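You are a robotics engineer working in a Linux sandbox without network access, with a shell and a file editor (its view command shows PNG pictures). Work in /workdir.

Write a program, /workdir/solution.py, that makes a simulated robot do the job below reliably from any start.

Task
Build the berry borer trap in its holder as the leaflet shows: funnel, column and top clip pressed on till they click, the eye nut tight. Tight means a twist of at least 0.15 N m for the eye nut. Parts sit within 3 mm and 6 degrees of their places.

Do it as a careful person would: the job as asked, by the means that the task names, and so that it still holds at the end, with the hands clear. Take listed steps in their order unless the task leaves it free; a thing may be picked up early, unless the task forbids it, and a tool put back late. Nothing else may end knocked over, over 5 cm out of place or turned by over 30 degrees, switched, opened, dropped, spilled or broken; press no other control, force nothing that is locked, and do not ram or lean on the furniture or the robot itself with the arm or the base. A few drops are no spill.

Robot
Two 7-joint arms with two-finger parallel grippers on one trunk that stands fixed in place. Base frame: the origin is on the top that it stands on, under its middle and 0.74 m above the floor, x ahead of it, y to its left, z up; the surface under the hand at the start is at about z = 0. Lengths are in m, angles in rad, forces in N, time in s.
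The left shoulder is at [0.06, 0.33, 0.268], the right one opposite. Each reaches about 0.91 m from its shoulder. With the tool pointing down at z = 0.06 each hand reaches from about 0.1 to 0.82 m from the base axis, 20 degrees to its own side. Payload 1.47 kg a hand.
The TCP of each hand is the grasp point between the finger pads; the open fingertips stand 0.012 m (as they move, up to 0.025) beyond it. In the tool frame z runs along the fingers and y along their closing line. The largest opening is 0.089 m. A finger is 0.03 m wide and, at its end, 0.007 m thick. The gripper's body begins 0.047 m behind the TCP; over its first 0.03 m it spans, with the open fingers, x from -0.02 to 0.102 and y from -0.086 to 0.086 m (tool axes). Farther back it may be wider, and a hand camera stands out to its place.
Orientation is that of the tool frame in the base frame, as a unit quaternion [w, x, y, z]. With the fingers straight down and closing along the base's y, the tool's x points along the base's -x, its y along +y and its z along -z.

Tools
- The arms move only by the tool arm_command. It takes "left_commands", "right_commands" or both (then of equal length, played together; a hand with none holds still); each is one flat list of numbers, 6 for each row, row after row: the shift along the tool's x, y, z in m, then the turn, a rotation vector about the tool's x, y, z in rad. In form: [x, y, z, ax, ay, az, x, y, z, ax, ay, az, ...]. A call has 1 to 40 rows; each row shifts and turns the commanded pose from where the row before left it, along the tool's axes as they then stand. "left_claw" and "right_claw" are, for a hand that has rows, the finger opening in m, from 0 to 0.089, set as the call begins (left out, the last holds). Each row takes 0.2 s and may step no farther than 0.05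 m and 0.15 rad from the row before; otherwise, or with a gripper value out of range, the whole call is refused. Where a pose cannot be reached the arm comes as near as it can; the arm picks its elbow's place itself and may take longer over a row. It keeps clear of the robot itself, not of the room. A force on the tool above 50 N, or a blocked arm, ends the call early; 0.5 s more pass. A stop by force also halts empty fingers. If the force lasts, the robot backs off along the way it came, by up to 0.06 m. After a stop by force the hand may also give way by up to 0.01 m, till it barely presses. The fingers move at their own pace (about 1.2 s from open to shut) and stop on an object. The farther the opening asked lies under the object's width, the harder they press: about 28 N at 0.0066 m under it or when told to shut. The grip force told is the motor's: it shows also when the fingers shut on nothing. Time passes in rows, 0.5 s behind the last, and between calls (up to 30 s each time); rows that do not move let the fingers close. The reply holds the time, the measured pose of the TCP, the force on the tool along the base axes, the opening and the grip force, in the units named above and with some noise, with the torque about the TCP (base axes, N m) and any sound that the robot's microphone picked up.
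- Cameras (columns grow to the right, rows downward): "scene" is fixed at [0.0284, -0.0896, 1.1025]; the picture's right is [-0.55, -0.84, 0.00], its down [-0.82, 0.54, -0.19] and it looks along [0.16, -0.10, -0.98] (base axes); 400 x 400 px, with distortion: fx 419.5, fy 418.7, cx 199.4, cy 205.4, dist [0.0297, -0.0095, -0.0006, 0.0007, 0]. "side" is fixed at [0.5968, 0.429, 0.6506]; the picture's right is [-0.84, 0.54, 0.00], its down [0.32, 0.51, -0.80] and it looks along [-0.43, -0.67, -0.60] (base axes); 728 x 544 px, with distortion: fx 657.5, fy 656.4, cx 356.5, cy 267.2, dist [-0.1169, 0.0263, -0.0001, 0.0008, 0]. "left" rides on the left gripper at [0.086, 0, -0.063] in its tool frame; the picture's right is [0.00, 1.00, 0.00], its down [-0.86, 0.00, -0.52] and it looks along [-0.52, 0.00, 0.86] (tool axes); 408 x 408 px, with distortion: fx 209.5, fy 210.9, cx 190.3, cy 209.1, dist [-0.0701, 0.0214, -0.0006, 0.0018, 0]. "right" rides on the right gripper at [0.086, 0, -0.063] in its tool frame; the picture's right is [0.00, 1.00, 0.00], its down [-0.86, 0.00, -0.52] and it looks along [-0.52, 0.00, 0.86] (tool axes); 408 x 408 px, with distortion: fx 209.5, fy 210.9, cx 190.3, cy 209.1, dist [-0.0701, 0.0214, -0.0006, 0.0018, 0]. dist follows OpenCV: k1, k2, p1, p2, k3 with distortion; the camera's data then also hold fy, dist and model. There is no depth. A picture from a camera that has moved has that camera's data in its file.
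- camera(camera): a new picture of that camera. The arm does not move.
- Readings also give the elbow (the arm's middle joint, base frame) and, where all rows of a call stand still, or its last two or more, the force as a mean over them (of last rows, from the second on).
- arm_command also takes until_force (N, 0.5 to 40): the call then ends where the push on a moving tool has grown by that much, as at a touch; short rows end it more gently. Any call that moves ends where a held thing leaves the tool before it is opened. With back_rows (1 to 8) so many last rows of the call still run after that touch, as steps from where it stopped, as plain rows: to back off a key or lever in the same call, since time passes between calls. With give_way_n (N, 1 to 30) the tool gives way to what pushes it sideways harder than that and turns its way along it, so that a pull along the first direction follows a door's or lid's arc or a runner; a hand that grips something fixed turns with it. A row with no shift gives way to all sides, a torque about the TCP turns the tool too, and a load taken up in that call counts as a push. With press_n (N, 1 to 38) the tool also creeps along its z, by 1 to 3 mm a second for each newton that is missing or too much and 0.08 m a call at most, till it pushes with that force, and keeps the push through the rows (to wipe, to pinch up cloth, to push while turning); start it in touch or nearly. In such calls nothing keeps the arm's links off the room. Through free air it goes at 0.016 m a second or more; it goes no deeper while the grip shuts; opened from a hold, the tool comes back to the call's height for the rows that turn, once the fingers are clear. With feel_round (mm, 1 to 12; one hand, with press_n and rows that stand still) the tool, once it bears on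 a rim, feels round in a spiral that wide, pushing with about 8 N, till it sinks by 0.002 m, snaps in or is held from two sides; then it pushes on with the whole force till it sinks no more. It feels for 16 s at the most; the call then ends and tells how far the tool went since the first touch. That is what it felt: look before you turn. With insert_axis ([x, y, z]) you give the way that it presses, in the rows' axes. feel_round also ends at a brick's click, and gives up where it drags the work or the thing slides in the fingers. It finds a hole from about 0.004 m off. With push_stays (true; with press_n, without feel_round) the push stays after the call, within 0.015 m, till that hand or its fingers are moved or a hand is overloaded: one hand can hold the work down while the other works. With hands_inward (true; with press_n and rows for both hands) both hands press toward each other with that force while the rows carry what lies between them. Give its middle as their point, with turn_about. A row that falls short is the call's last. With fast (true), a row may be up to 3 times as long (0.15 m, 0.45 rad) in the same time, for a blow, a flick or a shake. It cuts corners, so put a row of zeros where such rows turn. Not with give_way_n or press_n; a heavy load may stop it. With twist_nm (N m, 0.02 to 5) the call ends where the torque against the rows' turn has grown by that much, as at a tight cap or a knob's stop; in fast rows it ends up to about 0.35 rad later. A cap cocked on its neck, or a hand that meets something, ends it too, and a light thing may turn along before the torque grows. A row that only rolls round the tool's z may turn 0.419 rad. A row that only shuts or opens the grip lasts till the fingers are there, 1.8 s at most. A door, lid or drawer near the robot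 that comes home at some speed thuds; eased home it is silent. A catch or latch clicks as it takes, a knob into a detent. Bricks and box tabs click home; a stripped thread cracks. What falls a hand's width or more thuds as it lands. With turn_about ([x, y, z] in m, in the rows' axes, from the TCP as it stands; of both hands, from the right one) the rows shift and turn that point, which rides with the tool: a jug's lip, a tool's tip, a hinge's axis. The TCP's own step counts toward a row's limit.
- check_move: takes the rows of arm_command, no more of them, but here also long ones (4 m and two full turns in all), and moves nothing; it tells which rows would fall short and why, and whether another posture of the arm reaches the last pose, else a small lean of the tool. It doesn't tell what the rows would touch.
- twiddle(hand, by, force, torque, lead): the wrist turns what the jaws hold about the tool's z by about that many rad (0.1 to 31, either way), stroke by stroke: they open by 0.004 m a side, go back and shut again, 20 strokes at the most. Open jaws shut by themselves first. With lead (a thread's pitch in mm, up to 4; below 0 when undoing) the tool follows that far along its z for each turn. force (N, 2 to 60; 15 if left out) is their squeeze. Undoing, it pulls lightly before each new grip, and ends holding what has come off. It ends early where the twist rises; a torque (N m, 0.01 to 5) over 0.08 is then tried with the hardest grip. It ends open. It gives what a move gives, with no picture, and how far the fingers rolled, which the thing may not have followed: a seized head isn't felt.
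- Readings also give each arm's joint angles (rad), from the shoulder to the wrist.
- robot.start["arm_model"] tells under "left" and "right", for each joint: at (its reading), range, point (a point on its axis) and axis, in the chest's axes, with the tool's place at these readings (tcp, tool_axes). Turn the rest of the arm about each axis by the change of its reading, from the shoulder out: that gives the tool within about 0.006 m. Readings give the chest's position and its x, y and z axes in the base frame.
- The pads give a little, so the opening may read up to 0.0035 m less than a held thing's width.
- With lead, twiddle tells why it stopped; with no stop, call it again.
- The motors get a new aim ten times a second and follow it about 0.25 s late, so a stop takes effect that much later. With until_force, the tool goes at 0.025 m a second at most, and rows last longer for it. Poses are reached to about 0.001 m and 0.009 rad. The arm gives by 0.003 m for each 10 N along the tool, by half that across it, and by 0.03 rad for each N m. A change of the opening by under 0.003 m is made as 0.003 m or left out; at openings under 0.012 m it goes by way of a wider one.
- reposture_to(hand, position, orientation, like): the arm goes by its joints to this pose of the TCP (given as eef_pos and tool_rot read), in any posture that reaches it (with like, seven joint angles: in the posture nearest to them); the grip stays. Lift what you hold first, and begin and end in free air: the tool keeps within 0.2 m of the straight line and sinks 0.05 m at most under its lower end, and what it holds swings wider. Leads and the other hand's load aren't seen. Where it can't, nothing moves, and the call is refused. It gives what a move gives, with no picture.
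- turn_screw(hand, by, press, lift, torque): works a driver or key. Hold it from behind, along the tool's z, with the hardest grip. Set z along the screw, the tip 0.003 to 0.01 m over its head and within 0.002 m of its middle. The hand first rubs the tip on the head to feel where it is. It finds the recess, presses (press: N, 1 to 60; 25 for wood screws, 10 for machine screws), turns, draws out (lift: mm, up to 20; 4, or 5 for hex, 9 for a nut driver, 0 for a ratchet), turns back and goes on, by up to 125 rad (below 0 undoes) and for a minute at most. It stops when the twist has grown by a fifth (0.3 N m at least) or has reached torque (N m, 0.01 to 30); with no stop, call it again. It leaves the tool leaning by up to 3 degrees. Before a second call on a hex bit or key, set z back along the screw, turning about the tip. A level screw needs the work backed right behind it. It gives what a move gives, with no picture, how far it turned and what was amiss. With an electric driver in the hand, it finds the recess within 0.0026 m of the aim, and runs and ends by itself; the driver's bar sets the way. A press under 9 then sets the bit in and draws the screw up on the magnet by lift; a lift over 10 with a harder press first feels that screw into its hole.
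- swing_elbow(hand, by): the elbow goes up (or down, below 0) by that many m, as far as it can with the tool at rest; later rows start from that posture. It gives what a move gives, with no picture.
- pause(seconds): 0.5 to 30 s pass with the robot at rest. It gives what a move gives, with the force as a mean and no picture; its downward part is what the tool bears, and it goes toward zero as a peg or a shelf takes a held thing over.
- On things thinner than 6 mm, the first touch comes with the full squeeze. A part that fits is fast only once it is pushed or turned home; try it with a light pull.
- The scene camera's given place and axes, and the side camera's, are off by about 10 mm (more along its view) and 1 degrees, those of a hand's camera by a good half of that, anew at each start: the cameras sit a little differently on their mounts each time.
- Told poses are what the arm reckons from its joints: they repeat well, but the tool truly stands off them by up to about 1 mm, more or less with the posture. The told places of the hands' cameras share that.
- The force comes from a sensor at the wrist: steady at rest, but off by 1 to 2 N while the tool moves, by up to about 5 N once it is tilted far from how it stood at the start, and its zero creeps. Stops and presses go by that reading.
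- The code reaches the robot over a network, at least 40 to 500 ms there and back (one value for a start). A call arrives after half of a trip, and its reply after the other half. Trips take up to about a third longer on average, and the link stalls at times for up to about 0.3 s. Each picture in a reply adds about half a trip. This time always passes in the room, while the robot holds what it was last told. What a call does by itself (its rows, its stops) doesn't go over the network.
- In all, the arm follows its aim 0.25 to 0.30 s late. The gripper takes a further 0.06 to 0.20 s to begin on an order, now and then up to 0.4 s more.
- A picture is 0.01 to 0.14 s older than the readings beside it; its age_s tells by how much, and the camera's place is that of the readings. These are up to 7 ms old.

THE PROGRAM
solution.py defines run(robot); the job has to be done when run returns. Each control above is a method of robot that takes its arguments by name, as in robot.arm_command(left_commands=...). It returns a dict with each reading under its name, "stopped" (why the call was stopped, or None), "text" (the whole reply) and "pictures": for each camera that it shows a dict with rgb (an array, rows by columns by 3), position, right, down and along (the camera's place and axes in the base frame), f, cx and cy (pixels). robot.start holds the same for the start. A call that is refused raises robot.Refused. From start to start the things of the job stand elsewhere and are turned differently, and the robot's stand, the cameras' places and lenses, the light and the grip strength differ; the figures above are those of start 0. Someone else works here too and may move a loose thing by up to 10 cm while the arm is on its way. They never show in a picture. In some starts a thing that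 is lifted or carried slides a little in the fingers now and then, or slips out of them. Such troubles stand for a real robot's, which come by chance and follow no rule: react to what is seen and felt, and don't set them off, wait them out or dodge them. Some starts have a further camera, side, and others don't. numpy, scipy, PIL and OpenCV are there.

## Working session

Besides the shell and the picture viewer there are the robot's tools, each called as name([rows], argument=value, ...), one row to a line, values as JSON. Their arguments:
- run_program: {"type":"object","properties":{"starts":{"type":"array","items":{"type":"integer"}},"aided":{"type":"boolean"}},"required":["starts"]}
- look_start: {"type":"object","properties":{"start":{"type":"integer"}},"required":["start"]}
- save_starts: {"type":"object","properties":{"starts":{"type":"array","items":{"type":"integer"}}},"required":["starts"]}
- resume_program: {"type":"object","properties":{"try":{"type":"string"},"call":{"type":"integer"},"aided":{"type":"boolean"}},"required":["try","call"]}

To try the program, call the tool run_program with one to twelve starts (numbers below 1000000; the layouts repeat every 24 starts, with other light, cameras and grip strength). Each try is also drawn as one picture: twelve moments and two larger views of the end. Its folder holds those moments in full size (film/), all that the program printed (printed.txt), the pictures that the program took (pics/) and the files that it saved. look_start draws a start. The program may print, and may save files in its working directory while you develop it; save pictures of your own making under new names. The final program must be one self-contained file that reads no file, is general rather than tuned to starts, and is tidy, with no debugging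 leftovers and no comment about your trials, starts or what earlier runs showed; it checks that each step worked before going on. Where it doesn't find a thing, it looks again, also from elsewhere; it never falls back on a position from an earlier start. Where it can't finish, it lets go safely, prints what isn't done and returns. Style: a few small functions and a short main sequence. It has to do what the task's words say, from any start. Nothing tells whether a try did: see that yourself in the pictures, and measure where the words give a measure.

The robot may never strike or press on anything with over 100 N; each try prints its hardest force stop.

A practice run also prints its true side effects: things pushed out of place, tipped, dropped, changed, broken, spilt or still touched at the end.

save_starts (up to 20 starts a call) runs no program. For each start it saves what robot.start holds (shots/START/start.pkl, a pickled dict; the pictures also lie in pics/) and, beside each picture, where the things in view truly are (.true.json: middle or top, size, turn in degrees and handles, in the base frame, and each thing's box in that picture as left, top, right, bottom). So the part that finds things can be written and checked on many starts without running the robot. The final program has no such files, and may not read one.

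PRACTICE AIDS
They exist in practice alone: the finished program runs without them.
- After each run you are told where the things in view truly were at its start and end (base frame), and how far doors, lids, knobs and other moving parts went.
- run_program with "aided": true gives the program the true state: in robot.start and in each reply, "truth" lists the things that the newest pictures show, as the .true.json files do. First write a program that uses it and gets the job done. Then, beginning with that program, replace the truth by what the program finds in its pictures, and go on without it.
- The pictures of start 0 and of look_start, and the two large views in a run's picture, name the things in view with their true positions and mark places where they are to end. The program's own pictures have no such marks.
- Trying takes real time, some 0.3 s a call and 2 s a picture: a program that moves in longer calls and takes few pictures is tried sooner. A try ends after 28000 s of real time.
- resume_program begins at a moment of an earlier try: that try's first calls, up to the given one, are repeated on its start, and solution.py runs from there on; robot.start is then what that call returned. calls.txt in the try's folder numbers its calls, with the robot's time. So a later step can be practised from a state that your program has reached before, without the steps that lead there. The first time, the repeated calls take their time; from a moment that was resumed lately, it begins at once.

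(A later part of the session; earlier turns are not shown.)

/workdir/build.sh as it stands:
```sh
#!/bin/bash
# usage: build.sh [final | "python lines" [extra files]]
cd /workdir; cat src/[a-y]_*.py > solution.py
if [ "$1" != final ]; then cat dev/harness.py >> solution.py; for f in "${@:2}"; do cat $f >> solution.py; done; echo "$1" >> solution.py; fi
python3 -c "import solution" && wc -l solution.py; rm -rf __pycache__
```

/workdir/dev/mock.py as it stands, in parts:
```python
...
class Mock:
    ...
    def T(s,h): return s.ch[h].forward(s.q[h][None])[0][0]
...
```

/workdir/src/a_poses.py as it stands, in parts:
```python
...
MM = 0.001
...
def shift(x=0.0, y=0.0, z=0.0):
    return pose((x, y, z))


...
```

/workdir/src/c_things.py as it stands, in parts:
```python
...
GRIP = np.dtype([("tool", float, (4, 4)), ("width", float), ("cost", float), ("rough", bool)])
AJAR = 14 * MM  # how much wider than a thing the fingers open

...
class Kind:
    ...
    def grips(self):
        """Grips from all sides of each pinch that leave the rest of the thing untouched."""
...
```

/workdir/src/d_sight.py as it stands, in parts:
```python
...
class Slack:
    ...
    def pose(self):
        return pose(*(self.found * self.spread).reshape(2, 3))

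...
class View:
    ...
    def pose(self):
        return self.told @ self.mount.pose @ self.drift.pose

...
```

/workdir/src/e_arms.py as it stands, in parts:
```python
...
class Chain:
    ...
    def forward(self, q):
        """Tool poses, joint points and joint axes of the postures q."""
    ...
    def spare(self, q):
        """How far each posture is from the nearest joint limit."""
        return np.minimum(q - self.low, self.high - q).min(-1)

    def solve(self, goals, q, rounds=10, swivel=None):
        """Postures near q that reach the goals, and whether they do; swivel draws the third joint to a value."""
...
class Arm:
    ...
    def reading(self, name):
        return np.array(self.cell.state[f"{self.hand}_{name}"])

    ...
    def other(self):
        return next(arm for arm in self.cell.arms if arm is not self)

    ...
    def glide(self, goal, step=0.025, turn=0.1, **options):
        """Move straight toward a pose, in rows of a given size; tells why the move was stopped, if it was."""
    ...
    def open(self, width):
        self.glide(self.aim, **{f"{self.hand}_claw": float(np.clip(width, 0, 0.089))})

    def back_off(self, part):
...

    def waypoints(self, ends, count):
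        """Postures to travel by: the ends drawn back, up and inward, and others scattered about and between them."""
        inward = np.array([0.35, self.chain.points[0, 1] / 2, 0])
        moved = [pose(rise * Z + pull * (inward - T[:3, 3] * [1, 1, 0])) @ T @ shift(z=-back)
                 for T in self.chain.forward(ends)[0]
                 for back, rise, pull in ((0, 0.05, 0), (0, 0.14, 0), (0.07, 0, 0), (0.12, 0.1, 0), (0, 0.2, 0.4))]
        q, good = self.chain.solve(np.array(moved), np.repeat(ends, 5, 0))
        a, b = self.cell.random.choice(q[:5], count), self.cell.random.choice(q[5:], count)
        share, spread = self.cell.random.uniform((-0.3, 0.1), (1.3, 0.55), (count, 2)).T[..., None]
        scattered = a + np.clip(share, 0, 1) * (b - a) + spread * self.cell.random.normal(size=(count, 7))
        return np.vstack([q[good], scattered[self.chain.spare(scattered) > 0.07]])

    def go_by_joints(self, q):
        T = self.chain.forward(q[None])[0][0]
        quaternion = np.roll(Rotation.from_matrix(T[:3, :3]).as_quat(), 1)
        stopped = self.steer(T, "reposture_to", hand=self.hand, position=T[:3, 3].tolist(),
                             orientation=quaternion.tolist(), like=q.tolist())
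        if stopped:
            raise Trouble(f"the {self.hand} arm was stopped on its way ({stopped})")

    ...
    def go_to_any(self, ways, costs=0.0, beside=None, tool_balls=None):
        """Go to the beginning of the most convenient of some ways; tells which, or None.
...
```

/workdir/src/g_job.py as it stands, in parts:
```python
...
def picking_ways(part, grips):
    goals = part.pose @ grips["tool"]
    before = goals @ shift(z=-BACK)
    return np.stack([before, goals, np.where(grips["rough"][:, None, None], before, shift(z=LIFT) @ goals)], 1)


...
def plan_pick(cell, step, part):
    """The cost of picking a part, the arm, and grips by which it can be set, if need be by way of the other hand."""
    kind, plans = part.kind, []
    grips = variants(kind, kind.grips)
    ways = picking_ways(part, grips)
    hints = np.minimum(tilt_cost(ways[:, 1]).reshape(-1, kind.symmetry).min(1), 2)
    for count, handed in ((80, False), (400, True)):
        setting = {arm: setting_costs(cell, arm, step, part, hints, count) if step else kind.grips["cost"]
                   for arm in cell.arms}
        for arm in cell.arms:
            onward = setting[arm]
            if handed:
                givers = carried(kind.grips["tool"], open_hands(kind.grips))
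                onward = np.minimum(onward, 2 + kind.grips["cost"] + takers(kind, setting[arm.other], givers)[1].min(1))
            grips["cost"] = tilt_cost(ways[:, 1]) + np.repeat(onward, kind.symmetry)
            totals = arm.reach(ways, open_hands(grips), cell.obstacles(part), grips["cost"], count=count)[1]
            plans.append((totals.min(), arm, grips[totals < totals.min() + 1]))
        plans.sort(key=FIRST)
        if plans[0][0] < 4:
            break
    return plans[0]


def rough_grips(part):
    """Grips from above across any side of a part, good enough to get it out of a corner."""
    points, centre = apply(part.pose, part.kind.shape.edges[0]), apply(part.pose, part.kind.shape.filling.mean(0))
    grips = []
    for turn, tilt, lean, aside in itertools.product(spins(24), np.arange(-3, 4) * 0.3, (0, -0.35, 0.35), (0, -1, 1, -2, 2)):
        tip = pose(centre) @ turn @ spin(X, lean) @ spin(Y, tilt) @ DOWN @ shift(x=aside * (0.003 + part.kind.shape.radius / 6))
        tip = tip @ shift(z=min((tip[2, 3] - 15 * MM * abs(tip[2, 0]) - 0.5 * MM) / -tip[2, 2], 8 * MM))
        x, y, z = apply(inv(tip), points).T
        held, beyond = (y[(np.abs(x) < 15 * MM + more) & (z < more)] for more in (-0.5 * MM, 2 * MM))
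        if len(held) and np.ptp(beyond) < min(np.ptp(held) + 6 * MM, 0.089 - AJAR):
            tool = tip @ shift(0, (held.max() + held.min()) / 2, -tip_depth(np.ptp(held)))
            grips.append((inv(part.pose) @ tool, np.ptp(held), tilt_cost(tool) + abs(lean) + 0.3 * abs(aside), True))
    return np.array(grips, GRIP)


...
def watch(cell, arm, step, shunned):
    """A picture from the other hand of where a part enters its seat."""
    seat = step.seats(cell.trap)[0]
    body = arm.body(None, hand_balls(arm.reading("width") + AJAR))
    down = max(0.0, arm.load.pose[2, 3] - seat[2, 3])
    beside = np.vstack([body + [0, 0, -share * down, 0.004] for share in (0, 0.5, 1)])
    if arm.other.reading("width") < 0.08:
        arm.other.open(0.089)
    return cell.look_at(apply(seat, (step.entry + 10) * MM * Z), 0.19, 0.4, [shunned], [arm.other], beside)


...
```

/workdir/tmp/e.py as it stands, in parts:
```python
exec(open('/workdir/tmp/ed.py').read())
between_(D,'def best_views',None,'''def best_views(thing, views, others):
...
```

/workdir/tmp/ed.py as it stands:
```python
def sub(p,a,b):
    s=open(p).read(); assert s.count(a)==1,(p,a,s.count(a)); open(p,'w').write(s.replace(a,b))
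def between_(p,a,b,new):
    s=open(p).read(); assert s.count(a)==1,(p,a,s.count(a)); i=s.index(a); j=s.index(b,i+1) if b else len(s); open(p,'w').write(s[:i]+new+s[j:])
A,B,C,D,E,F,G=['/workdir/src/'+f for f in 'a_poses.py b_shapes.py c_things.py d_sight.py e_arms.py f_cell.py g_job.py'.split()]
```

```bash
cd /workdir; export OMP_NUM_THREADS=1 OPENBLAS_NUM_THREADS=1; cat > tmp/e1.py <<'E'
exec(open('/workdir/tmp/ed.py').read())
between_(E,'    def waypoints(','    def go_by_joints','''    def waypoints(self, ends, count):
        """Postures to travel by: the ends drawn back, up, inward and aside, and others scattered about and between them."""
        random, tools = self.cell.random, self.chain.forward(ends)[0]
        inward = np.array([0.35, self.chain.points[0, 1] / 2, 0])
        moved = [pose(rise * Z + pull * (inward - T[:3, 3] * [1, 1, 0])) @ T @ shift(z=-back) for T in tools
                 for back, rise, pull in ((0, 0.05, 0), (0, 0.14, 0), (0.07, 0, 0), (0.12, 0.1, 0), (0, 0.2, 0.4))]
        some = np.maximum(random.integers(-len(ends), len(ends), count // 4), 0)
        moved += [pose(random.normal(0.04 * Z, 0.05)) @ T for T in tools[some]]
        q, good = self.chain.solve(np.array(moved), np.vstack([np.repeat(ends, 5, 0), ends[some]]))
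        a, b = random.choice(q[:5], count), random.choice(q[5:5 * len(ends)], count)
        share, spread = random.uniform((-0.3, 0.1), (1.3, 0.55), (count, 2)).T[..., None]
        scattered = a + np.clip(share, 0, 1) * (b - a) + spread * random.normal(size=(count, 7))
        return np.vstack([q[good], scattered[self.chain.spare(scattered) > 0.07]])

''')
sub(G,'''        ways = picking_ways(part, grips)
        best = arm.go_to_any(ways, grips["cost"], tool_balls''','''        ways = picking_ways(part, grips)
        arm.open(grips["width"].min() + AJAR)
        best = arm.go_to_any(ways, grips["cost"], tool_balls''')
sub(E,'''        self.glide(self.aim, **{f"{self.hand}_claw": float(np.clip(width, 0, 0.089))})
''','''        if abs(width - self.reading("width")) > 1.5 * MM:
            self.glide(self.aim, **{f"{self.hand}_claw": float(np.clip(width, 0, WIDEST))})
''')
sub(C,'''AJAR = 14 * MM  #''','''WIDEST = 89 * MM
AJAR = 14 * MM  #''')
sub(G,'''    if arm.other.reading("width") < 0.08:
        arm.other.open(0.089)
''','''    arm.other.open(WIDEST)
''')
sub(G,"0.089 - AJAR","WIDEST - AJAR")
E
python3 tmp/e1.py; (timeout 570 python3 tmp/hobench.py "[$(cat /tmp/seeds.txt)82][::2]" > /tmp/r3.txt 2>&1 &  timeout 570 python3 tmp/hobench.py "[$(cat /tmp/seeds.txt)82][1::2]" > /tmp/r4.txt 2>&1; wait); cat /tmp/r3.txt /tmp/r4.txt | cut -c1-260
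```

```text
204 vane 90 12s [offers no grip] L down [was moved into open] L R
82 funnel 52 40s L [there is no way to put down] [there is no way to put down] [there is no way to put down]
284 vane 90 37s [could not be picked] L down [was moved into open] L slip slip R
```

```bash
cd /workdir; ./build.sh ""
```

```text
1842 solution.py
```

run_program(starts=[117,118,119,120,121,122,123,124,125,126,127,128])

```text
start 117: the program ran to its end; ended at 2155 s after 613 calls; force stops 0; side effects: bt column on the floor; picture: runs/031_start117/film.png
truly, at the start (base frame, m): catch jar middle [0.404, -0.216, 0.031], turned 92.0 degrees; lift strainer middle [0.215, -0.078, 0.039], turned 106.0 degrees; trap vane middle [0.71, -0.064, 0.04], turned -3.0 degrees; trap vane middle [0.712, -0.028, 0.04], turned -3.0 degrees; trap vane middle [0.714, 0.008, 0.04], turned -3.0 degrees; trap vane middle [0.716, 0.044, 0.04], turned -3.0 degrees; lure vial middle [0.38, -0.043, 0.026], turned 167.0 degrees; rain roof middle [0.868, -0.231, 0.016], turned -103.0 degrees; trap funnel middle [0.265, 0.169, 0.038], turned 79.0 degrees; slotted column middle [0.7, -0.186, 0.018], turned -20.0 degrees; top clip middle [0.42, -0.141, 0.029], turned -92.0 degrees; eye nut middle [0.049, -0.192, 0.008], turned 8.0 degrees; leaflet middle [0.624, 0.211, 0.133], turned -11.0 degrees
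truly, at the end (base frame, m): catch jar middle [0.496, -0.042, 0.039], turned 177.0 degrees; lift strainer middle [0.497, -0.041, 0.051], turned 87.0 degrees; trap vane middle [0.71, -0.064, 0.04], turned -3.0 degrees; trap vane middle [0.712, -0.028, 0.04], turned -3.0 degrees; trap vane middle [0.714, 0.008, 0.04], turned -3.0 degrees; trap vane middle [0.716, 0.044, 0.04], turned -3.0 degrees; lure vial middle [0.38, -0.043, 0.026], turned 167.0 degrees; rain roof middle [0.868, -0.231, 0.016], turned -103.0 degrees; trap funnel middle [0.496, -0.042, 0.098], turned 87.0 degrees; slotted column middle [0.749, -1.062, -0.722], turned -108.0 degrees; top clip middle [0.42, -0.141, 0.029], turned -92.0 degrees; eye nut middle [0.049, -0.192, 0.008], turned 8.0 degrees; leaflet middle [0.624, 0.211, 0.133], turned -11.0 degrees
the catch jar could not be passed to the other hand
the column is not where it was
the right hand got no hold of the column
the right hand got no hold of the column
the column is not where it was
the column is nowhere to be seen
the column is nowhere to be seen
the left arm was stopped on its way (stopped (left hand): the arm was blocked; the commanded pose is now the measured one)
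the left arm was stopped on its way (stopped (left hand): the arm was blocked (forearm on something outside); the commanded pose is now the measured one)
the column is nowhere to be seen
the left hand got no hold of the column
Stopped: the column could not be handled. Not done: column, vane, vane, vane, vane, lure vial, top clip, rain roof, eye nut.

start 118: the program ran to its end; ended at 943 s after 452 calls; force stops 0; side effects: none; picture: runs/031_start118/film.png
truly, at the start (base frame, m): catch jar middle [0.128, -0.036, 0.031], turned 60.0 degrees; lift strainer middle [0.247, -0.038, 0.039], turned 142.0 degrees; trap vane middle [0.276, -0.362, 0.04], turned -83.0 degrees; trap vane middle [0.311, -0.357, 0.04], turned -83.0 degrees; trap vane middle [0.347, -0.353, 0.04], turned -83.0 degrees; trap vane middle [0.383, -0.349, 0.04], turned -83.0 degrees; lure vial middle [0.189, -0.28, 0.026], turned -90.0 degrees; rain roof middle [0.512, -0.432, 0.016], turned -3.0 degrees; trap funnel middle [0.191, 0.122, 0.038], turned 11.0 degrees; slotted column middle [0.359, -0.225, 0.018], turned -69.0 degrees; top clip middle [0.208, -0.487, 0.029], turned -29.0 degrees; eye nut middle [0.314, 0.049, 0.008], turned -87.0 degrees; leaflet middle [0.559, -0.022, 0.133], turned -68.0 degrees
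truly, at the end (base frame, m): catch jar middle [0.262, -0.147, 0.039], turned 95.0 degrees; lift strainer middle [0.263, -0.146, 0.051], turned 95.0 degrees; trap vane middle [0.225, -0.15, 0.146], turned 4.0 degrees; trap vane middle [0.299, -0.144, 0.146], turned 5.0 degrees; trap vane middle [0.265, -0.184, 0.146], turned -86.0 degrees; lure vial middle [0.262, -0.147, 0.184], turned -77.0 degrees; rain roof middle [0.261, -0.147, 0.219], turned 59.0 degrees; trap funnel middle [0.262, -0.147, 0.098], turned 4.0 degrees; slotted column middle [0.262, -0.147, 0.153], turned 5.0 degrees; eye nut middle [0.262, -0.147, 0.253], turned 93.0 degrees
the column is not where it was

start 119: the program ran to its end; ended at 821 s after 412 calls; force stops 0; side effects: none; picture: runs/031_start119/film.png
truly, at the start (base frame, m): catch jar middle [0.089, 0.05, 0.031], turned 160.0 degrees; lift strainer middle [0.102, -0.182, 0.039], turned 14.0 degrees; trap vane middle [0.279, -0.355, 0.04], turned -86.0 degrees; trap vane middle [0.315, -0.353, 0.04], turned -86.0 degrees; trap vane middle [0.351, -0.351, 0.04], turned -86.0 degrees; trap vane middle [0.387, -0.348, 0.04], turned -86.0 degrees; lure vial middle [0.244, -0.06, 0.026], turned 163.0 degrees; rain roof middle [0.29, -0.555, 0.016], turned -96.0 degrees; trap funnel middle [0.338, 0.111, 0.038], turned -79.0 degrees; slotted column middle [0.401, -0.065, 0.018], turned 83.0 degrees; top clip middle [0.372, -0.247, 0.029], turned -34.0 degrees; eye nut middle [0.193, 0.069, 0.008], turned -90.0 degrees; leaflet middle [0.593, -0.091, 0.133], turned -99.0 degrees
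truly, at the end (base frame, m): catch jar middle [0.276, -0.14, 0.039], turned -178.0 degrees; trap vane middle [0.314, -0.139, 0.146], turned -177.0 degrees; trap vane middle [0.275, -0.103, 0.146], turned -87.0 degrees; trap vane middle [0.239, -0.142, 0.146], turned 2.0 degrees; trap vane middle [0.278, -0.178, 0.146], turned -88.0 degrees; lure vial middle [0.275, -0.141, 0.184], turned 124.0 degrees; rain roof middle [0.277, -0.139, 0.219], turned -18.0 degrees; trap funnel middle [0.276, -0.14, 0.098], turned -88.0 degrees; slotted column middle [0.276, -0.14, 0.153], turned 93.0 degrees; top clip middle [0.276, -0.14, 0.214], turned 2.0 degrees; eye nut middle [0.276, -0.14, 0.253], turned -9.0 degrees

start 120: the program ran to its end; ended at 2063 s after 1248 calls; force stops 0; side effects: none; picture: runs/031_start120/film.png
truly, at the start (base frame, m): catch jar middle [0.076, -0.177, 0.031], turned -82.0 degrees; lift strainer middle [0.363, -0.137, 0.039], turned -136.0 degrees; trap vane middle [0.261, -0.43, 0.04], turned -92.0 degrees; trap vane middle [0.297, -0.431, 0.04], turned -92.0 degrees; trap vane middle [0.333, -0.432, 0.04], turned -92.0 degrees; trap vane middle [0.369, -0.434, 0.04], turned -92.0 degrees; lure vial middle [0.215, -0.116, 0.026], turned -127.0 degrees; rain roof middle [0.27, -0.628, 0.016], turned 155.0 degrees; trap funnel middle [0.296, 0.083, 0.038], turned 99.0 degrees; slotted column middle [0.392, -0.321, 0.018], turned 104.0 degrees; top clip middle [0.189, -0.304, 0.029], turned -143.0 degrees; eye nut middle [0.247, -0.065, 0.008], turned 54.0 degrees; leaflet middle [0.579, -0.318, 0.133], turned -103.0 degrees
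truly, at the end (base frame, m): catch jar middle [0.28, -0.215, 0.039], turned -4.0 degrees; lift strainer middle [0.279, -0.215, 0.051], turned 176.0 degrees; trap vane middle [0.243, -0.213, 0.146], turned -4.0 degrees; trap vane middle [0.283, -0.178, 0.146], turned 86.0 degrees; trap vane middle [0.317, -0.218, 0.146], turned -4.0 degrees; trap vane middle [0.278, -0.253, 0.146], turned -94.0 degrees; lure vial middle [0.279, -0.216, 0.184], turned -172.0 degrees; rain roof middle [0.28, -0.214, 0.219], turned -132.0 degrees; trap funnel middle [0.28, -0.215, 0.098], turned 176.0 degrees; slotted column middle [0.28, -0.215, 0.153], turned -4.0 degrees; top clip middle [0.28, -0.215, 0.214], turned 176.0 degrees; eye nut middle [0.28, -0.215, 0.253], turned 75.0 degrees
the vane catches 22 mm above its seat
the vane catches 22 mm above its seat
the vane could not be passed to the other hand
the vane could not be passed to the other hand
the vane could not be passed to the other hand

start 121: the program ran to its end; ended at 887 s after 444 calls; force stops 0; side effects: none; picture: runs/031_start121/film.png
truly, at the start (base frame, m): catch jar middle [0.177, 0.011, 0.031], turned -22.0 degrees; lift strainer middle [0.057, 0.216, 0.039], turned 144.0 degrees; trap vane middle [0.307, -0.252, 0.04], turned -87.0 degrees; trap vane middle [0.343, -0.25, 0.04], turned -87.0 degrees; trap vane middle [0.379, -0.249, 0.04], turned -87.0 degrees; trap vane middle [0.415, -0.247, 0.04], turned -87.0 degrees; lure vial middle [0.241, -0.018, 0.026], turned 30.0 degrees; rain roof middle [0.307, -0.48, 0.016], turned 66.0 degrees; trap funnel middle [0.387, 0.308, 0.038], turned -46.0 degrees; slotted column middle [0.444, -0.117, 0.018], turned 145.0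 degrees; top clip middle [0.262, -0.15, 0.029], turned -2.0 degrees; eye nut middle [0.391, 0.028, 0.008], turned 109.0 degrees; leaflet middle [0.636, -0.017, 0.133], turned -79.0 degrees
truly, at the end (base frame, m): catch jar middle [0.307, -0.037, 0.039], turned 2.0 degrees; lift strainer middle [0.307, -0.036, 0.051], turned -90.0 degrees; trap vane middle [0.345, -0.035, 0.146], turned 2.0 degrees; trap vane middle [0.307, 0.0, 0.146], turned -88.0 degrees; trap vane middle [0.271, -0.038, 0.146], turned 2.0 degrees; trap vane middle [0.309, -0.074, 0.146], turned -88.0 degrees; lure vial middle [0.308, -0.036, 0.184], turned 35.0 degrees; rain roof middle [0.308, -0.037, 0.219], turned 128.0 degrees; trap funnel middle [0.307, -0.037, 0.098], turned -88.0 degrees; slotted column middle [0.307, -0.037, 0.153], turned 92.0 degrees; top clip middle [0.307, -0.037, 0.214], turned 2.0 degrees; eye nut middle [0.307, -0.037, 0.253], turned 124.0 degrees

start 122: the program ran to its end; ended at 863 s after 452 calls; force stops 0; side effects: none; picture: runs/031_start122/film.png
truly, at the start (base frame, m): catch jar middle [0.054, 0.123, 0.031], turned -124.0 degrees; lift strainer middle [0.231, -0.133, 0.039], turned -46.0 degrees; trap vane middle [0.271, -0.454, 0.04], turned -91.0 degrees; trap vane middle [0.307, -0.454, 0.04], turned -91.0 degrees; trap vane middle [0.343, -0.455, 0.04], turned -91.0 degrees; trap vane middle [0.379, -0.456, 0.04], turned -91.0 degrees; lure vial middle [0.222, -0.247, 0.026], turned 33.0 degrees; rain roof middle [0.307, -0.609, 0.016], turned 71.0 degrees; trap funnel middle [0.374, 0.024, 0.038], turned -143.0 degrees; slotted column middle [0.386, -0.335, 0.018], turned -73.0 degrees; top clip middle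 [0.41, -0.201, 0.029], turned -16.0 degrees; eye nut middle [0.085, 0.03, 0.008], turned 1.0 degrees; leaflet middle [0.599, -0.317, 0.133], turned -83.0 degrees
truly, at the end (base frame, m): catch jar middle [0.287, -0.239, 0.039], turned -93.0 degrees; lift strainer middle [0.288, -0.239, 0.051], turned -3.0 degrees; trap vane middle [0.289, -0.201, 0.146], turned 88.0 degrees; trap vane middle [0.325, -0.24, 0.146], turned -2.0 degrees; trap vane middle [0.286, -0.276, 0.146], turned -93.0 degrees; trap vane middle [0.249, -0.237, 0.146], turned -2.0 degrees; lure vial middle [0.287, -0.238, 0.184], turned 67.0 degrees; rain roof middle [0.287, -0.239, 0.219], turned 146.0 degrees; trap funnel middle [0.287, -0.239, 0.098], turned 178.0 degrees; slotted column middle [0.287, -0.239, 0.153], turned -92.0 degrees; top clip middle [0.287, -0.239, 0.214], turned -2.0 degrees; eye nut middle [0.287, -0.239, 0.253], turned 136.0 degrees
the catch jar could not be passed to the other hand

start 123: the program ran to its end; ended at 880 s after 403 calls; force stops 0; side effects: none; picture: runs/031_start123/film.png
truly, at the start (base frame, m): catch jar middle [0.135, 0.021, 0.031], turned -76.0 degrees; lift strainer middle [0.46, 0.141, 0.039], turned -175.0 degrees; trap vane middle [0.326, -0.395, 0.04], turned -85.0 degrees; trap vane middle [0.362, -0.392, 0.04], turned -85.0 degrees; trap vane middle [0.398, -0.389, 0.04], turned -85.0 degrees; trap vane middle [0.434, -0.386, 0.04], turned -85.0 degrees; lure vial middle [0.434, -0.115, 0.026], turned 143.0 degrees; rain roof middle [0.359, -0.606, 0.016], turned 24.0 degrees; trap funnel middle [0.29, 0.083, 0.038], turned 123.0 degrees; slotted column middle [0.281, -0.335, 0.018], turned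 -177.0 degrees; top clip middle [0.19, -0.444, 0.029], turned -45.0 degrees; eye nut middle [0.42, -0.047, 0.008], turned -158.0 degrees; leaflet middle [0.605, -0.26, 0.133], turned -89.0 degrees
truly, at the end (base frame, m): catch jar middle [0.32, -0.18, 0.039], turned -87.0 degrees; lift strainer middle [0.32, -0.179, 0.051], turned -177.0 degrees; trap vane middle [0.322, -0.218, 0.146], turned -88.0 degrees; trap vane middle [0.282, -0.182, 0.146], turned 2.0 degrees; trap vane middle [0.317, -0.143, 0.146], turned -87.0 degrees; trap vane middle [0.357, -0.179, 0.146], turned 2.0 degrees; lure vial middle [0.319, -0.181, 0.184], turned 128.0 degrees; rain roof middle [0.319, -0.181, 0.219], turned 34.0 degrees; trap funnel middle [0.32, -0.18, 0.098], turned 93.0 degrees; slotted column middle [0.32, -0.18, 0.153], turned 94.0 degrees; top clip middle [0.32, -0.18, 0.214], turned -87.0 degrees; eye nut middle [0.32, -0.18, 0.253], turned 66.0 degrees
the left hand got no hold of the column

start 124: the program ran to its end; ended at 757 s after 415 calls; force stops 0; side effects: none; picture: runs/031_start124/film.png
truly, at the start (base frame, m): catch jar middle [0.043, -0.112, 0.031], turned 77.0 degrees; lift strainer middle [0.382, -0.114, 0.039], turned 133.0 degrees; trap vane middle [0.484, -0.356, 0.04], turned -42.0 degrees; trap vane middle [0.509, -0.33, 0.04], turned -42.0 degrees; trap vane middle [0.533, -0.303, 0.04], turned -42.0 degrees; trap vane middle [0.557, -0.277, 0.04], turned -42.0 degrees; lure vial middle [0.313, -0.43, 0.026], turned 10.0 degrees; rain roof middle [0.6, -0.469, 0.016], turned -7.0 degrees; trap funnel middle [0.17, 0.036, 0.038], turned 44.0 degrees; slotted column middle [0.225, -0.112, 0.018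], turned 92.0 degrees; top clip middle [0.253, -0.393, 0.029], turned 75.0 degrees; eye nut middle [0.135, 0.201, 0.008], turned 21.0 degrees; leaflet middle [0.472, 0.084, 0.133], turned -38.0 degrees
truly, at the end (base frame, m): catch jar middle [0.333, -0.203, 0.039], turned 136.0 degrees; lift strainer middle [0.333, -0.203, 0.051], turned 136.0 degrees; trap vane middle [0.359, -0.176, 0.146], turned 45.0 degrees; trap vane middle [0.307, -0.177, 0.146], turned -44.0 degrees; trap vane middle [0.307, -0.23, 0.146], turned 46.0 degrees; trap vane middle [0.36, -0.229, 0.146], turned -44.0 degrees; lure vial middle [0.333, -0.204, 0.184], turned 57.0 degrees; rain roof middle [0.334, -0.203, 0.219], turned 42.0 degrees; trap funnel middle [0.333, -0.203, 0.098], turned 46.0 degrees; slotted column middle [0.333, -0.203, 0.153], turned 136.0 degrees; top clip middle [0.333, -0.203, 0.214], turned -44.0 degrees; eye nut middle [0.333, -0.203, 0.253], turned 60.0 degrees; leaflet middle [0.472, 0.084, 0.133], turned -38.0 degrees

start 125: the program ran to its end; ended at 870 s after 443 calls; force stops 0; side effects: none; picture: runs/031_start125/film.png
truly, at the start (base frame, m): catch jar middle [0.19, -0.197, 0.031], turned -80.0 degrees; lift strainer middle [0.047, -0.189, 0.039], turned -82.0 degrees; trap vane middle [0.288, -0.468, 0.04], turned -90.0 degrees; trap vane middle [0.324, -0.468, 0.04], turned -90.0 degrees; trap vane middle [0.36, -0.468, 0.04], turned -90.0 degrees; trap vane middle [0.396, -0.468, 0.04], turned -90.0 degrees; lure vial middle [0.105, -0.489, 0.026], turned 74.0 degrees; rain roof middle [0.361, -0.666, 0.016], turned 164.0 degrees; trap funnel middle [0.271, 0.038, 0.038], turned -84.0 degrees; slotted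 column middle [0.479, -0.356, 0.018], turned 87.0 degrees; top clip middle [0.296, -0.131, 0.029], turned -178.0 degrees; eye nut middle [0.401, 0.153, 0.008], turned -86.0 degrees; leaflet middle [0.612, -0.237, 0.133], turned -86.0 degrees
truly, at the end (base frame, m): catch jar middle [0.298, -0.253, 0.039], turned -91.0 degrees; lift strainer middle [0.298, -0.254, 0.051], turned -91.0 degrees; trap vane middle [0.298, -0.29, 0.146], turned 88.0 degrees; trap vane middle [0.261, -0.253, 0.146], turned -1.0 degrees; trap vane middle [0.299, -0.216, 0.146], turned -90.0 degrees; trap vane middle [0.335, -0.254, 0.146], turned -1.0 degrees; lure vial middle [0.299, -0.254, 0.184], turned 115.0 degrees; rain roof middle [0.298, -0.253, 0.219], turned -135.0 degrees; trap funnel middle [0.298, -0.253, 0.098], turned -91.0 degrees; slotted column middle [0.298, -0.253, 0.153], turned 89.0 degrees; top clip middle [0.298, -0.253, 0.214], turned 179.0 degrees; eye nut middle [0.298, -0.253, 0.253], turned 61.0 degrees
the vane catches 26 mm above its seat

start 126: the program ran to its end; ended at 1123 s after 519 calls; force stops 0; side effects: none; picture: runs/031_start126/film.png
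truly, at the start (base frame, m): catch jar middle [0.182, -0.251, 0.031], turned 171.0 degrees; lift strainer middle [0.349, 0.251, 0.039], turned -138.0 degrees; trap vane middle [0.245, -0.379, 0.04], turned -91.0 degrees; trap vane middle [0.281, -0.379, 0.04], turned -91.0 degrees; trap vane middle [0.317, -0.38, 0.04], turned -91.0 degrees; trap vane middle [0.353, -0.381, 0.04], turned -91.0 degrees; lure vial middle [0.17, -0.194, 0.026], turned -71.0 degrees; rain roof middle [0.203, -0.543, 0.016], turned 175.0 degrees; trap funnel middle [0.201, 0.076, 0.038], turned -128.0 degrees; slotted column middle [0.386, -0.199, 0.018], turned 156.0 degrees; top clip middle [0.103, -0.1, 0.029], turned -48.0 degrees; eye nut middle [0.432, 0.069, 0.008], turned 37.0 degrees; leaflet middle [0.601, -0.125, 0.133], turned -101.0 degrees
truly, at the end (base frame, m): catch jar middle [0.26, -0.164, 0.039], turned 177.0 degrees; lift strainer middle [0.261, -0.164, 0.051], turned 177.0 degrees; trap vane middle [0.262, -0.127, 0.146], turned -92.0 degrees; trap vane middle [0.223, -0.162, 0.146], turned -3.0 degrees; trap vane middle [0.258, -0.201, 0.146], turned 87.0 degrees; trap vane middle [0.297, -0.166, 0.146], turned -2.0 degrees; lure vial middle [0.26, -0.164, 0.184], turned -36.0 degrees; rain roof middle [0.259, -0.164, 0.219], turned -107.0 degrees; trap funnel middle [0.26, -0.164, 0.098], turned -93.0 degrees; slotted column middle [0.26, -0.164, 0.153], turned 177.0 degrees; top clip middle [0.26, -0.164, 0.214], turned -3.0 degrees; eye nut middle [0.26, -0.164, 0.253], turned 123.0 degrees
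the vane is not where it was
the right hand got no hold of the vane
the right hand got no hold of the vane
the vane is not where it was

start 127: the program ran to its end; ended at 798 s after 410 calls; force stops 0; side effects: none; picture: runs/031_start127/film.png
truly, at the start (base frame, m): catch jar middle [0.124, -0.118, 0.031], turned 156.0 degrees; lift strainer middle [0.397, -0.086, 0.039], turned 30.0 degrees; trap vane middle [0.309, -0.225, 0.04], turned -85.0 degrees; trap vane middle [0.345, -0.222, 0.04], turned -85.0 degrees; trap vane middle [0.381, -0.219, 0.04], turned -85.0 degrees; trap vane middle [0.417, -0.216, 0.04], turned -85.0 degrees; lure vial middle [0.169, -0.053, 0.026], turned 99.0 degrees; rain roof middle [0.3, -0.366, 0.016], turned 55.0 degrees; trap funnel middle [0.269, 0.106, 0.038], turned 118.0 degrees; slotted column middle [0.404, 0.191, 0.018], turned 68.0 degrees; top clip middle [0.158, -0.223, 0.029], turned 47.0 degrees; eye nut middle [0.086, 0.067, 0.008], turned -86.0 degrees; leaflet middle [0.616, -0.065, 0.133], turned -79.0 degrees
truly, at the end (base frame, m): catch jar middle [0.302, -0.01, 0.039], turned -177.0 degrees; lift strainer middle [0.302, -0.01, 0.051], turned 3.0 degrees; trap vane middle [0.304, -0.047, 0.146], turned -87.0 degrees; trap vane middle [0.265, -0.012, 0.146], turned 4.0 degrees; trap vane middle [0.3, 0.027, 0.146], turned -87.0 degrees; trap vane middle [0.339, -0.008, 0.146], turned 3.0 degrees; lure vial middle [0.302, -0.01, 0.184], turned 121.0 degrees; rain roof middle [0.302, -0.01, 0.219], turned 87.0 degrees; trap funnel middle [0.302, -0.01, 0.098], turned 93.0 degrees; slotted column middle [0.302, -0.01, 0.153], turned 93.0 degrees; top clip middle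 [0.302, -0.01, 0.214], turned -177.0 degrees; eye nut middle [0.302, -0.01, 0.253], turned 73.0 degrees

start 128: the program ran to its end; ended at 901 s after 437 calls; force stops 0; side effects: none; picture: runs/031_start128/film.png
truly, at the start (base frame, m): catch jar middle [0.159, -0.126, 0.031], turned -108.0 degrees; lift strainer middle [-0.006, 0.178, 0.039], turned 160.0 degrees; trap vane middle [0.434, -0.274, 0.04], turned -39.0 degrees; trap vane middle [0.456, -0.246, 0.04], turned -39.0 degrees; trap vane middle [0.479, -0.218, 0.04], turned -39.0 degrees; trap vane middle [0.502, -0.19, 0.04], turned -39.0 degrees; lure vial middle [0.097, -0.067, 0.026], turned 56.0 degrees; rain roof middle [0.609, -0.349, 0.016], turned -151.0 degrees; trap funnel middle [0.124, 0.095, 0.038], turned -72.0 degrees; slotted column middle [0.228, -0.409, 0.018], turned 76.0 degrees; top clip middle [0.354, -0.215, 0.029], turned 73.0 degrees; eye nut middle [-0.008, -0.216, 0.008], turned 96.0 degrees; leaflet middle [0.55, 0.035, 0.133], turned -37.0 degrees
truly, at the end (base frame, m): catch jar middle [0.274, -0.13, 0.039], turned -131.0 degrees; lift strainer middle [0.275, -0.13, 0.051], turned -40.0 degrees; trap vane middle [0.302, -0.154, 0.146], turned -41.0 degrees; trap vane middle [0.298, -0.102, 0.146], turned -131.0 degrees; trap vane middle [0.246, -0.105, 0.146], turned -41.0 degrees; trap vane middle [0.249, -0.158, 0.146], turned -131.0 degrees; lure vial middle [0.274, -0.13, 0.184], turned 60.0 degrees; rain roof middle [0.274, -0.129, 0.219], turned -104.0 degrees; trap funnel middle [0.274, -0.13, 0.098], turned -131.0 degrees; slotted column middle [0.274, -0.13, 0.153], turned 49.0 degrees; top clip middle [0.274, -0.13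, 0.214], turned 49.0 degrees; eye nut middle [0.274, -0.13, 0.253], turned -57.0 degrees
the top clip is not where it was
```

```bash
cd /workdir; cat > tmp/ev.sh <<'E'
# ev.sh RUN [from pattern] [to pattern]: events only
sed -n "/${2:-FOUND leaflet}/,/${3:-== END}/p" /workdir/runs/$1/trace.txt | grep -E "CASE|!!|STEP|thud|blocked" | sed 's/ratings //; s/cpu.*//; s/spots.*//; s/>_dev_steer//' | cut -c1-${W:-170}
E
cat > tmp/tr.sh <<'E'
sed -n "/$2/,/$3/p" /workdir/runs/$1/trace.txt | grep -v " camera " | sed 's/>_dev_steer//; s/_dev_//g; s/grasp>grasp/grasp/; s/stops so far[^|]*//; s/ratings //; s/cpu.*//; s/go_to_any>//; s/until_force/uf/; s/stopped in row/@/' | cut -c1-${W:-190} | uniq -c | sed 's/^ *1 //' | head -${N:-60}
E
bash tmp/ev.sh 031_start117; echo; bash tmp/ev.sh 031_start122 "STEP 0" "STEP 1"
```

```text
== STEP 0 catch jar after call 27 clock 52 
   CASE 1 again catch jar: True [0.6] moved [-0.3, -0.6, -0.0] turned [0.2, -0.1, -0.3] 
   CASE 2 load catch jar: True [0.42] moved [-0.0, -0.2, -0.2] turned [179.3, -0.5, 0.6] 
   CASE 3 load catch jar: True [0.51] moved [-0.7, 2.5, 0.3] turned [-179.2, 0.1, 0.1] 
!! the catch jar could not be passed to the other hand
   CASE 4 again catch jar: True [0.58] moved [0.2, 0.1, -0.0] turned [0.1, -0.0, -0.0] 
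   CASE 5 load catch jar: True [0.52] moved [-0.3, -0.2, -6.7] turned [0.2, -0.1, 0.1] 
   CASE 6 load catch jar: True [0.5] moved [0.2, -0.1, 0.3] turned [-0.2, 0.0, 0.0] 
   CASE 7 seated catch jar: True [0.47] moved [0.1, -0.0, 0.1] turned [-0.0, 0.5, -0.0] 
== STEP 1 lift strainer after call 81 clock 160 
   CASE 8 again lift strainer: True [0.41] moved [-0.0, -0.3, -0.0] turned [0.0, 0.0, 0.1] 
   CASE 9 load lift strainer: True [0.3, 0.43] moved [-0.1, -0.1, -0.5] turned [0.1, 0.2, 6.0] 
   CASE 10 load lift strainer: True [0.47, 0.47] moved [0.1, 0.0, 0.1] turned [-0.2, 0.1, 0.0] 
   CASE 11 seated lift strainer: True [0.24] moved [-0.5, -0.4, -0.5] turned [0.3, -0.2, -0.2] 
== STEP 2 funnel after call 108 clock 203 
   CASE 12 again funnel: True [0.48] moved [0.1, 0.0, -0.0] turned [-0.0, -0.0, -0.1] 
   CASE 13 load funnel: True [0.5] moved [-0.4, 0.0, -0.4] turned [-0.1, -0.1, 0.1] 
   CASE 14 load funnel: True [0.48] moved [0.2, 0.1, 0.6] turned [0.0, 0.1, -0.1] 
   CASE 15 seated funnel: True [0.47] moved [0.6, -1.2, -1.0] turned [0.1, 0.1, -0.1] 
== STEP 3 column after call 141 clock 261 
   CASE 16 again column: True [0.42] moved [0.1, -0.0, -0.1] turned [-0.0, -0.0, 0.0] 
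!! the column is not where it was
   CASE 17 SIGHT column 0.43 at [666.0, -192.0, 17.0] lean 90 
   CASE 18 SIGHT column 0.45 at [667.0, -193.0, 17.0] lean 90 
   CASE 19 again column: True [0.35] moved [-0.4, -0.2, -0.0] turned [-0.0, -0.1, -0.0] 
!! the right hand got no hold of the column
   CASE 20 again column: True [0.28] moved [-0.1, 0.6, 0.1] turned [-0.1, -0.2, -0.1] 
!! the right hand got no hold of the column
   CASE 21 again column: False [0.05] moved [-4.4, 8.8, -0.0] turned [113.1, 114.2, -0.1] 
!! the column is not where it was
185 repost R seek>look_round>look_at>go  t360 p[711.9, -204.3, 229.7] w23.1 F[-0.1, -0.5, -0.4] heard: thud, thud
   CASE 22 SIGHT column 0.03 at [633.0, -192.0, 225.0] lean 39 
   CASE 23 SIGHT column 0.30 at [419.0, -533.0, 34.0] lean 67 
   CASE 24 SIGHT column 0.05 at [424.0, -531.0, 32.0] lean 72 
   CASE 25 SIGHT column 0.12 at [549.0, -532.0, 184.0] lean 10 
   CASE 26 SIGHT column 0.01 at [591.0, -563.0, 225.0] lean 90 
   CASE 27 SIGHT column 0.10 at [235.0, -399.0, 18.0] lean 90 
   CASE 28 SIGHT column 0.10 at [235.0, -399.0, 18.0] lean 90 
   CASE 29 SIGHT column 0.16 at [-79.0, -349.0, 40.0] lean 53 
   CASE 30 SIGHT column 0.06 at [-80.0, -388.0, 9.0] lean 84 
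   CASE 31 SIGHT column 0.05 at [50.0, -621.0, 189.0] lean 84 
   CASE 32 SIGHT column 0.11 at [79.0, -419.0, 9.0] lean 62 
   CASE 33 SIGHT column 0.09 at [65.0, -442.0, 42.0] lean 47 
   CASE 34 SIGHT column 0.05 at [50.0, -621.0, 189.0] lean 84 
   CASE 35 SIGHT column 0.16 at [-5.0, 43.0, 19.0] lean 27 
   CASE 36 SIGHT column 0.11 at [-5.0, 40.0, 18.0] lean 90 
!! the column is nowhere to be seen
   CASE 37 SIGHT column 0.25 at [331.0, -386.0, 17.0] lean 90 
   CASE 38 SIGHT column 0.09 at [312.0, -394.0, 18.0] lean 90 
   CASE 39 SIGHT column 0.24 at [452.0, -525.0, 174.0] lean 9 
   CASE 40 SIGHT column 0.04 at [444.0, -547.0, 140.0] lean 68 
   CASE 41 SIGHT column 0.03 at [491.0, -46.0, 152.0] lean 180 
   CASE 42 SIGHT column 0.07 at [282.0, -555.0, 151.0] lean 88 
   CASE 43 SIGHT column 0.14 at [204.0, -567.0, 12.0] lean 61 
   CASE 44 SIGHT column 0.05 at [237.0, -542.0, 34.0] lean 120 
   CASE 45 SIGHT column 0.07 at [283.0, -535.0, 185.0] lean 117 
   CASE 46 SIGHT column 0.12 at [72.0, -662.0, -17.0] lean 60 
   CASE 47 SIGHT column 0.04 at [71.0, -635.0, 17.0] lean 90 
   CASE 48 SIGHT column 0.07 at [283.0, -535.0, 185.0] lean 117 
   CASE 49 SIGHT column 0.10 at [200.0, -426.0, 17.0] lean 90 
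   CASE 50 SIGHT column 0.07 at [283.0, -535.0, 185.0] lean 117 
   CASE 51 SIGHT column 0.10 at [200.0, -426.0, 17.0] lean 90 
   CASE 52 SIGHT column 0.14 at [114.0, -726.0, 226.0] lean 146 
   CASE 53 SIGHT column 0.03 at [150.0, -703.0, 248.0] lean 71 
   CASE 54 SIGHT column 0.08 at [111.0, -461.0, 4.0] lean 69 
   CASE 55 SIGHT column 0.01 at [208.0, -433.0, 134.0] lean 142 
   CASE 56 SIGHT column 0.15 at [-8.0, 42.0, 42.0] lean 0 
   CASE 57 SIGHT column 0.13 at [8.0, 41.0, 17.0] lean 90 
!! the column is nowhere to be seen
   CASE 58 SIGHT column 0.03 at [491.0, -45.0, 152.0] lean 0 
   CASE 59 SIGHT column 0.23 at [391.0, -308.0, 51.0] lean 125 
   CASE 60 SIGHT column 0.06 at [379.0, -343.0, 11.0] lean 63 
   CASE 61 SIGHT column 0.03 at [491.0, -45.0, 152.0] lean 0 
   CASE 62 SIGHT column 0.15 at [207.0, -392.0, 18.0] lean 90 
   CASE 63 SIGHT column 0.07 at [185.0, -392.0, 18.0] lean 90 
   CASE 64 SIGHT column 0.08 at [849.0, -326.0, 208.0] lean 94 
   CASE 65 SIGHT column 0.10 at [510.0, -695.0, 200.0] lean 77 
   CASE 66 SIGHT column 0.17 at [263.0, 542.0, 42.0] lean 0 
385 repost L seek>look_round>look_at>go  t1232 p[369.0, 240.6, 258.8] w88.9 F[0.6, -0.2, 0.5] the left forearm leant on something, up to 50 N | hardest press of base, tru
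!! the left arm was stopped on its way (stopped (left hand): the arm was blocked; the commanded pose is now the measured one)
   CASE 67 SIGHT column 0.24 at [577.0, -450.0, 85.0] lean 129 
   CASE 68 SIGHT column 0.03 at [589.0, -420.0, 18.0] lean 90 
   CASE 69 SIGHT column 0.05 at [427.0, -366.0, 18.0] lean 90 
   CASE 70 SIGHT column 0.12 at [500.0, -350.0, 147.0] lean 37 
   CASE 71 SIGHT column 0.01 at [516.0, -356.0, 189.0] lean 133 
   CASE 72 SIGHT column 0.16 at [308.0, -628.0, 37.0] lean 120 
   CASE 73 SIGHT column 0.03 at [331.0, -673.0, 42.0] lean 63 
   CASE 74 SIGHT column 0.12 at [250.0, -411.0, -9.0] lean 62 
   CASE 75 SIGHT column 0.06 at [209.0, -446.0, 21.0] lean 132 
432 repost L seek>look_round>look_at>go_to_any>make_room>retire>go  t1416 p[337.1, 221.2, 321.2] w88.9 F[0.9, -0.5, 1.0] the left forearm leant on something, up to 44 N |
!! the left arm was stopped on its way (stopped (left hand): the arm was blocked (forearm on something outside); the commanded pose is now the measured one)
   CASE 76 SIGHT column 0.27 at [473.0, -385.0, 73.0] lean 52 
   CASE 77 SIGHT column 0.03 at [500.0, -372.0, 17.0] lean 90 
   CASE 78 SIGHT column 0.13 at [1091.0, -651.0, 101.0] lean 108 
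   CASE 79 SIGHT column 0.19 at [1128.0, -673.0, 111.0] lean 96 
   CASE 80 SIGHT column 0.13 at [243.0, -460.0, 10.0] lean 49 
   CASE 81 SIGHT column 0.04 at [255.0, -468.0, 27.0] lean 55 
   CASE 82 SIGHT column 0.11 at [107.0, -605.0, -5.0] lean 63 
   CASE 83 SIGHT column 0.05 at [67.0, -623.0, -10.0] lean 56 
   CASE 84 SIGHT column 0.12 at [291.0, -654.0, 144.0] lean 98 
   CASE 85 SIGHT column 0.04 at [307.0, -640.0, 149.0] lean 88 
   CASE 86 SIGHT column 0.07 at [114.0, -434.0, -31.0] lean 79 
   CASE 87 SIGHT column 0.04 at [253.0, -781.0, 141.0] lean 83 
   CASE 88 SIGHT column 0.07 at [114.0, -434.0, -31.0] lean 79 
   CASE 89 SIGHT column 0.09 at [18.0, -268.0, 17.0] lean 90 
   CASE 90 SIGHT column 0.09 at [18.0, -268.0, 17.0] lean 90 
   CASE 91 SIGHT column 0.25 at [-41.0, 18.0, -34.0] lean 46 
   CASE 92 SIGHT column 0.16 at [-7.0, 31.0, -6.0] lean 84 
!! the column is nowhere to be seen
   CASE 93 SIGHT column 0.11 at [333.0, -359.0, 17.0] lean 90 
   CASE 94 SIGHT column 0.10 at [306.0, -393.0, 17.0] lean 90 
   CASE 95 SIGHT column 0.10 at [262.0, -444.0, -19.0] lean 57 
   CASE 96 SIGHT column 0.08 at [231.0, -414.0, -22.0] lean 31 
   CASE 97 SIGHT column 0.02 at [498.0, -39.0, 152.0] lean 180 
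   CASE 98 SIGHT column 0.06 at [214.0, -417.0, 35.0] lean 66 
   CASE 99 SIGHT column 0.09 at [234.0, -456.0, -30.0] lean 34 
   CASE 100 SIGHT column 0.12 at [285.0, -690.0, 99.0] lean 76 
   CASE 101 SIGHT column 0.05 at [274.0, -675.0, 76.0] lean 44 
   CASE 102 SIGHT column 0.19 at [-51.0, 272.0, 39.0] lean 76 
   CASE 103 SIGHT column 0.05 at [-77.0, 261.0, 71.0] lean 43 
   CASE 104 SIGHT column 0.06 at [214.0, -417.0, 35.0] lean 66 
   CASE 105 SIGHT column 0.12 at [-140.0, 174.0, 17.0] lean 90 
   CASE 106 SIGHT column 0.05 at [-147.0, 141.0, 17.0] lean 90 
   CASE 107 SIGHT column 0.07 at [171.0, -293.0, 189.0] lean 12 
   CASE 108 SIGHT column 0.15 at [-35.0, 12.0, 42.0] lean 0 
   CASE 109 SIGHT column 0.12 at [5.0, 36.0, 58.0] lean 122 
   CASE 110 SIGHT column 0.14 at [-20.0, 2.0, 207.0] lean 174 
   CASE 111 SIGHT column 0.18 at [-33.0, -1.0, 214.0] lean 14 
   CASE 112 again column: True [0.21] moved [0.5, -0.7, 0.0] turned [-0.3, 0.1, -1.1] 
!! the left hand got no hold of the column
!! Stopped: the column could not be handled. Not done: column, vane, vane, vane, vane, lure vial, top clip, rain roof, eye nut.

== STEP 0 catch jar after call 40 clock 100 
   CASE 2 again catch jar: True [0.51] moved [0.1, -0.4, -0.1] turned [0.0, 0.1, 0.0] 
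   CASE 3 load catch jar: True [0.47] moved [0.0, -0.2, 0.3] turned [179.7, -0.2, -0.2] 
   CASE 4 load catch jar: True [0.53] moved [-0.3, -0.4, -0.3] turned [-179.7, -0.1, -0.2] 
!! the catch jar could not be passed to the other hand
   CASE 5 again catch jar: True [0.61] moved [-0.4, 0.4, 0.0] turned [-0.0, 0.1, 0.1] 
   CASE 6 load catch jar: True [0.5] moved [-0.4, 0.4, 0.4] turned [-0.1, 0.2, -0.2] 
   CASE 7 load catch jar: True [0.53] moved [-0.1, -0.1, 0.2] turned [-0.1, -0.3, -0.0] 
   CASE 8 seated catch jar: True [0.43] moved [-0.4, -0.4, 0.4] turned [0.0, 0.0, -0.1] 
== STEP 1 lift strainer after call 89 clock 192 
```

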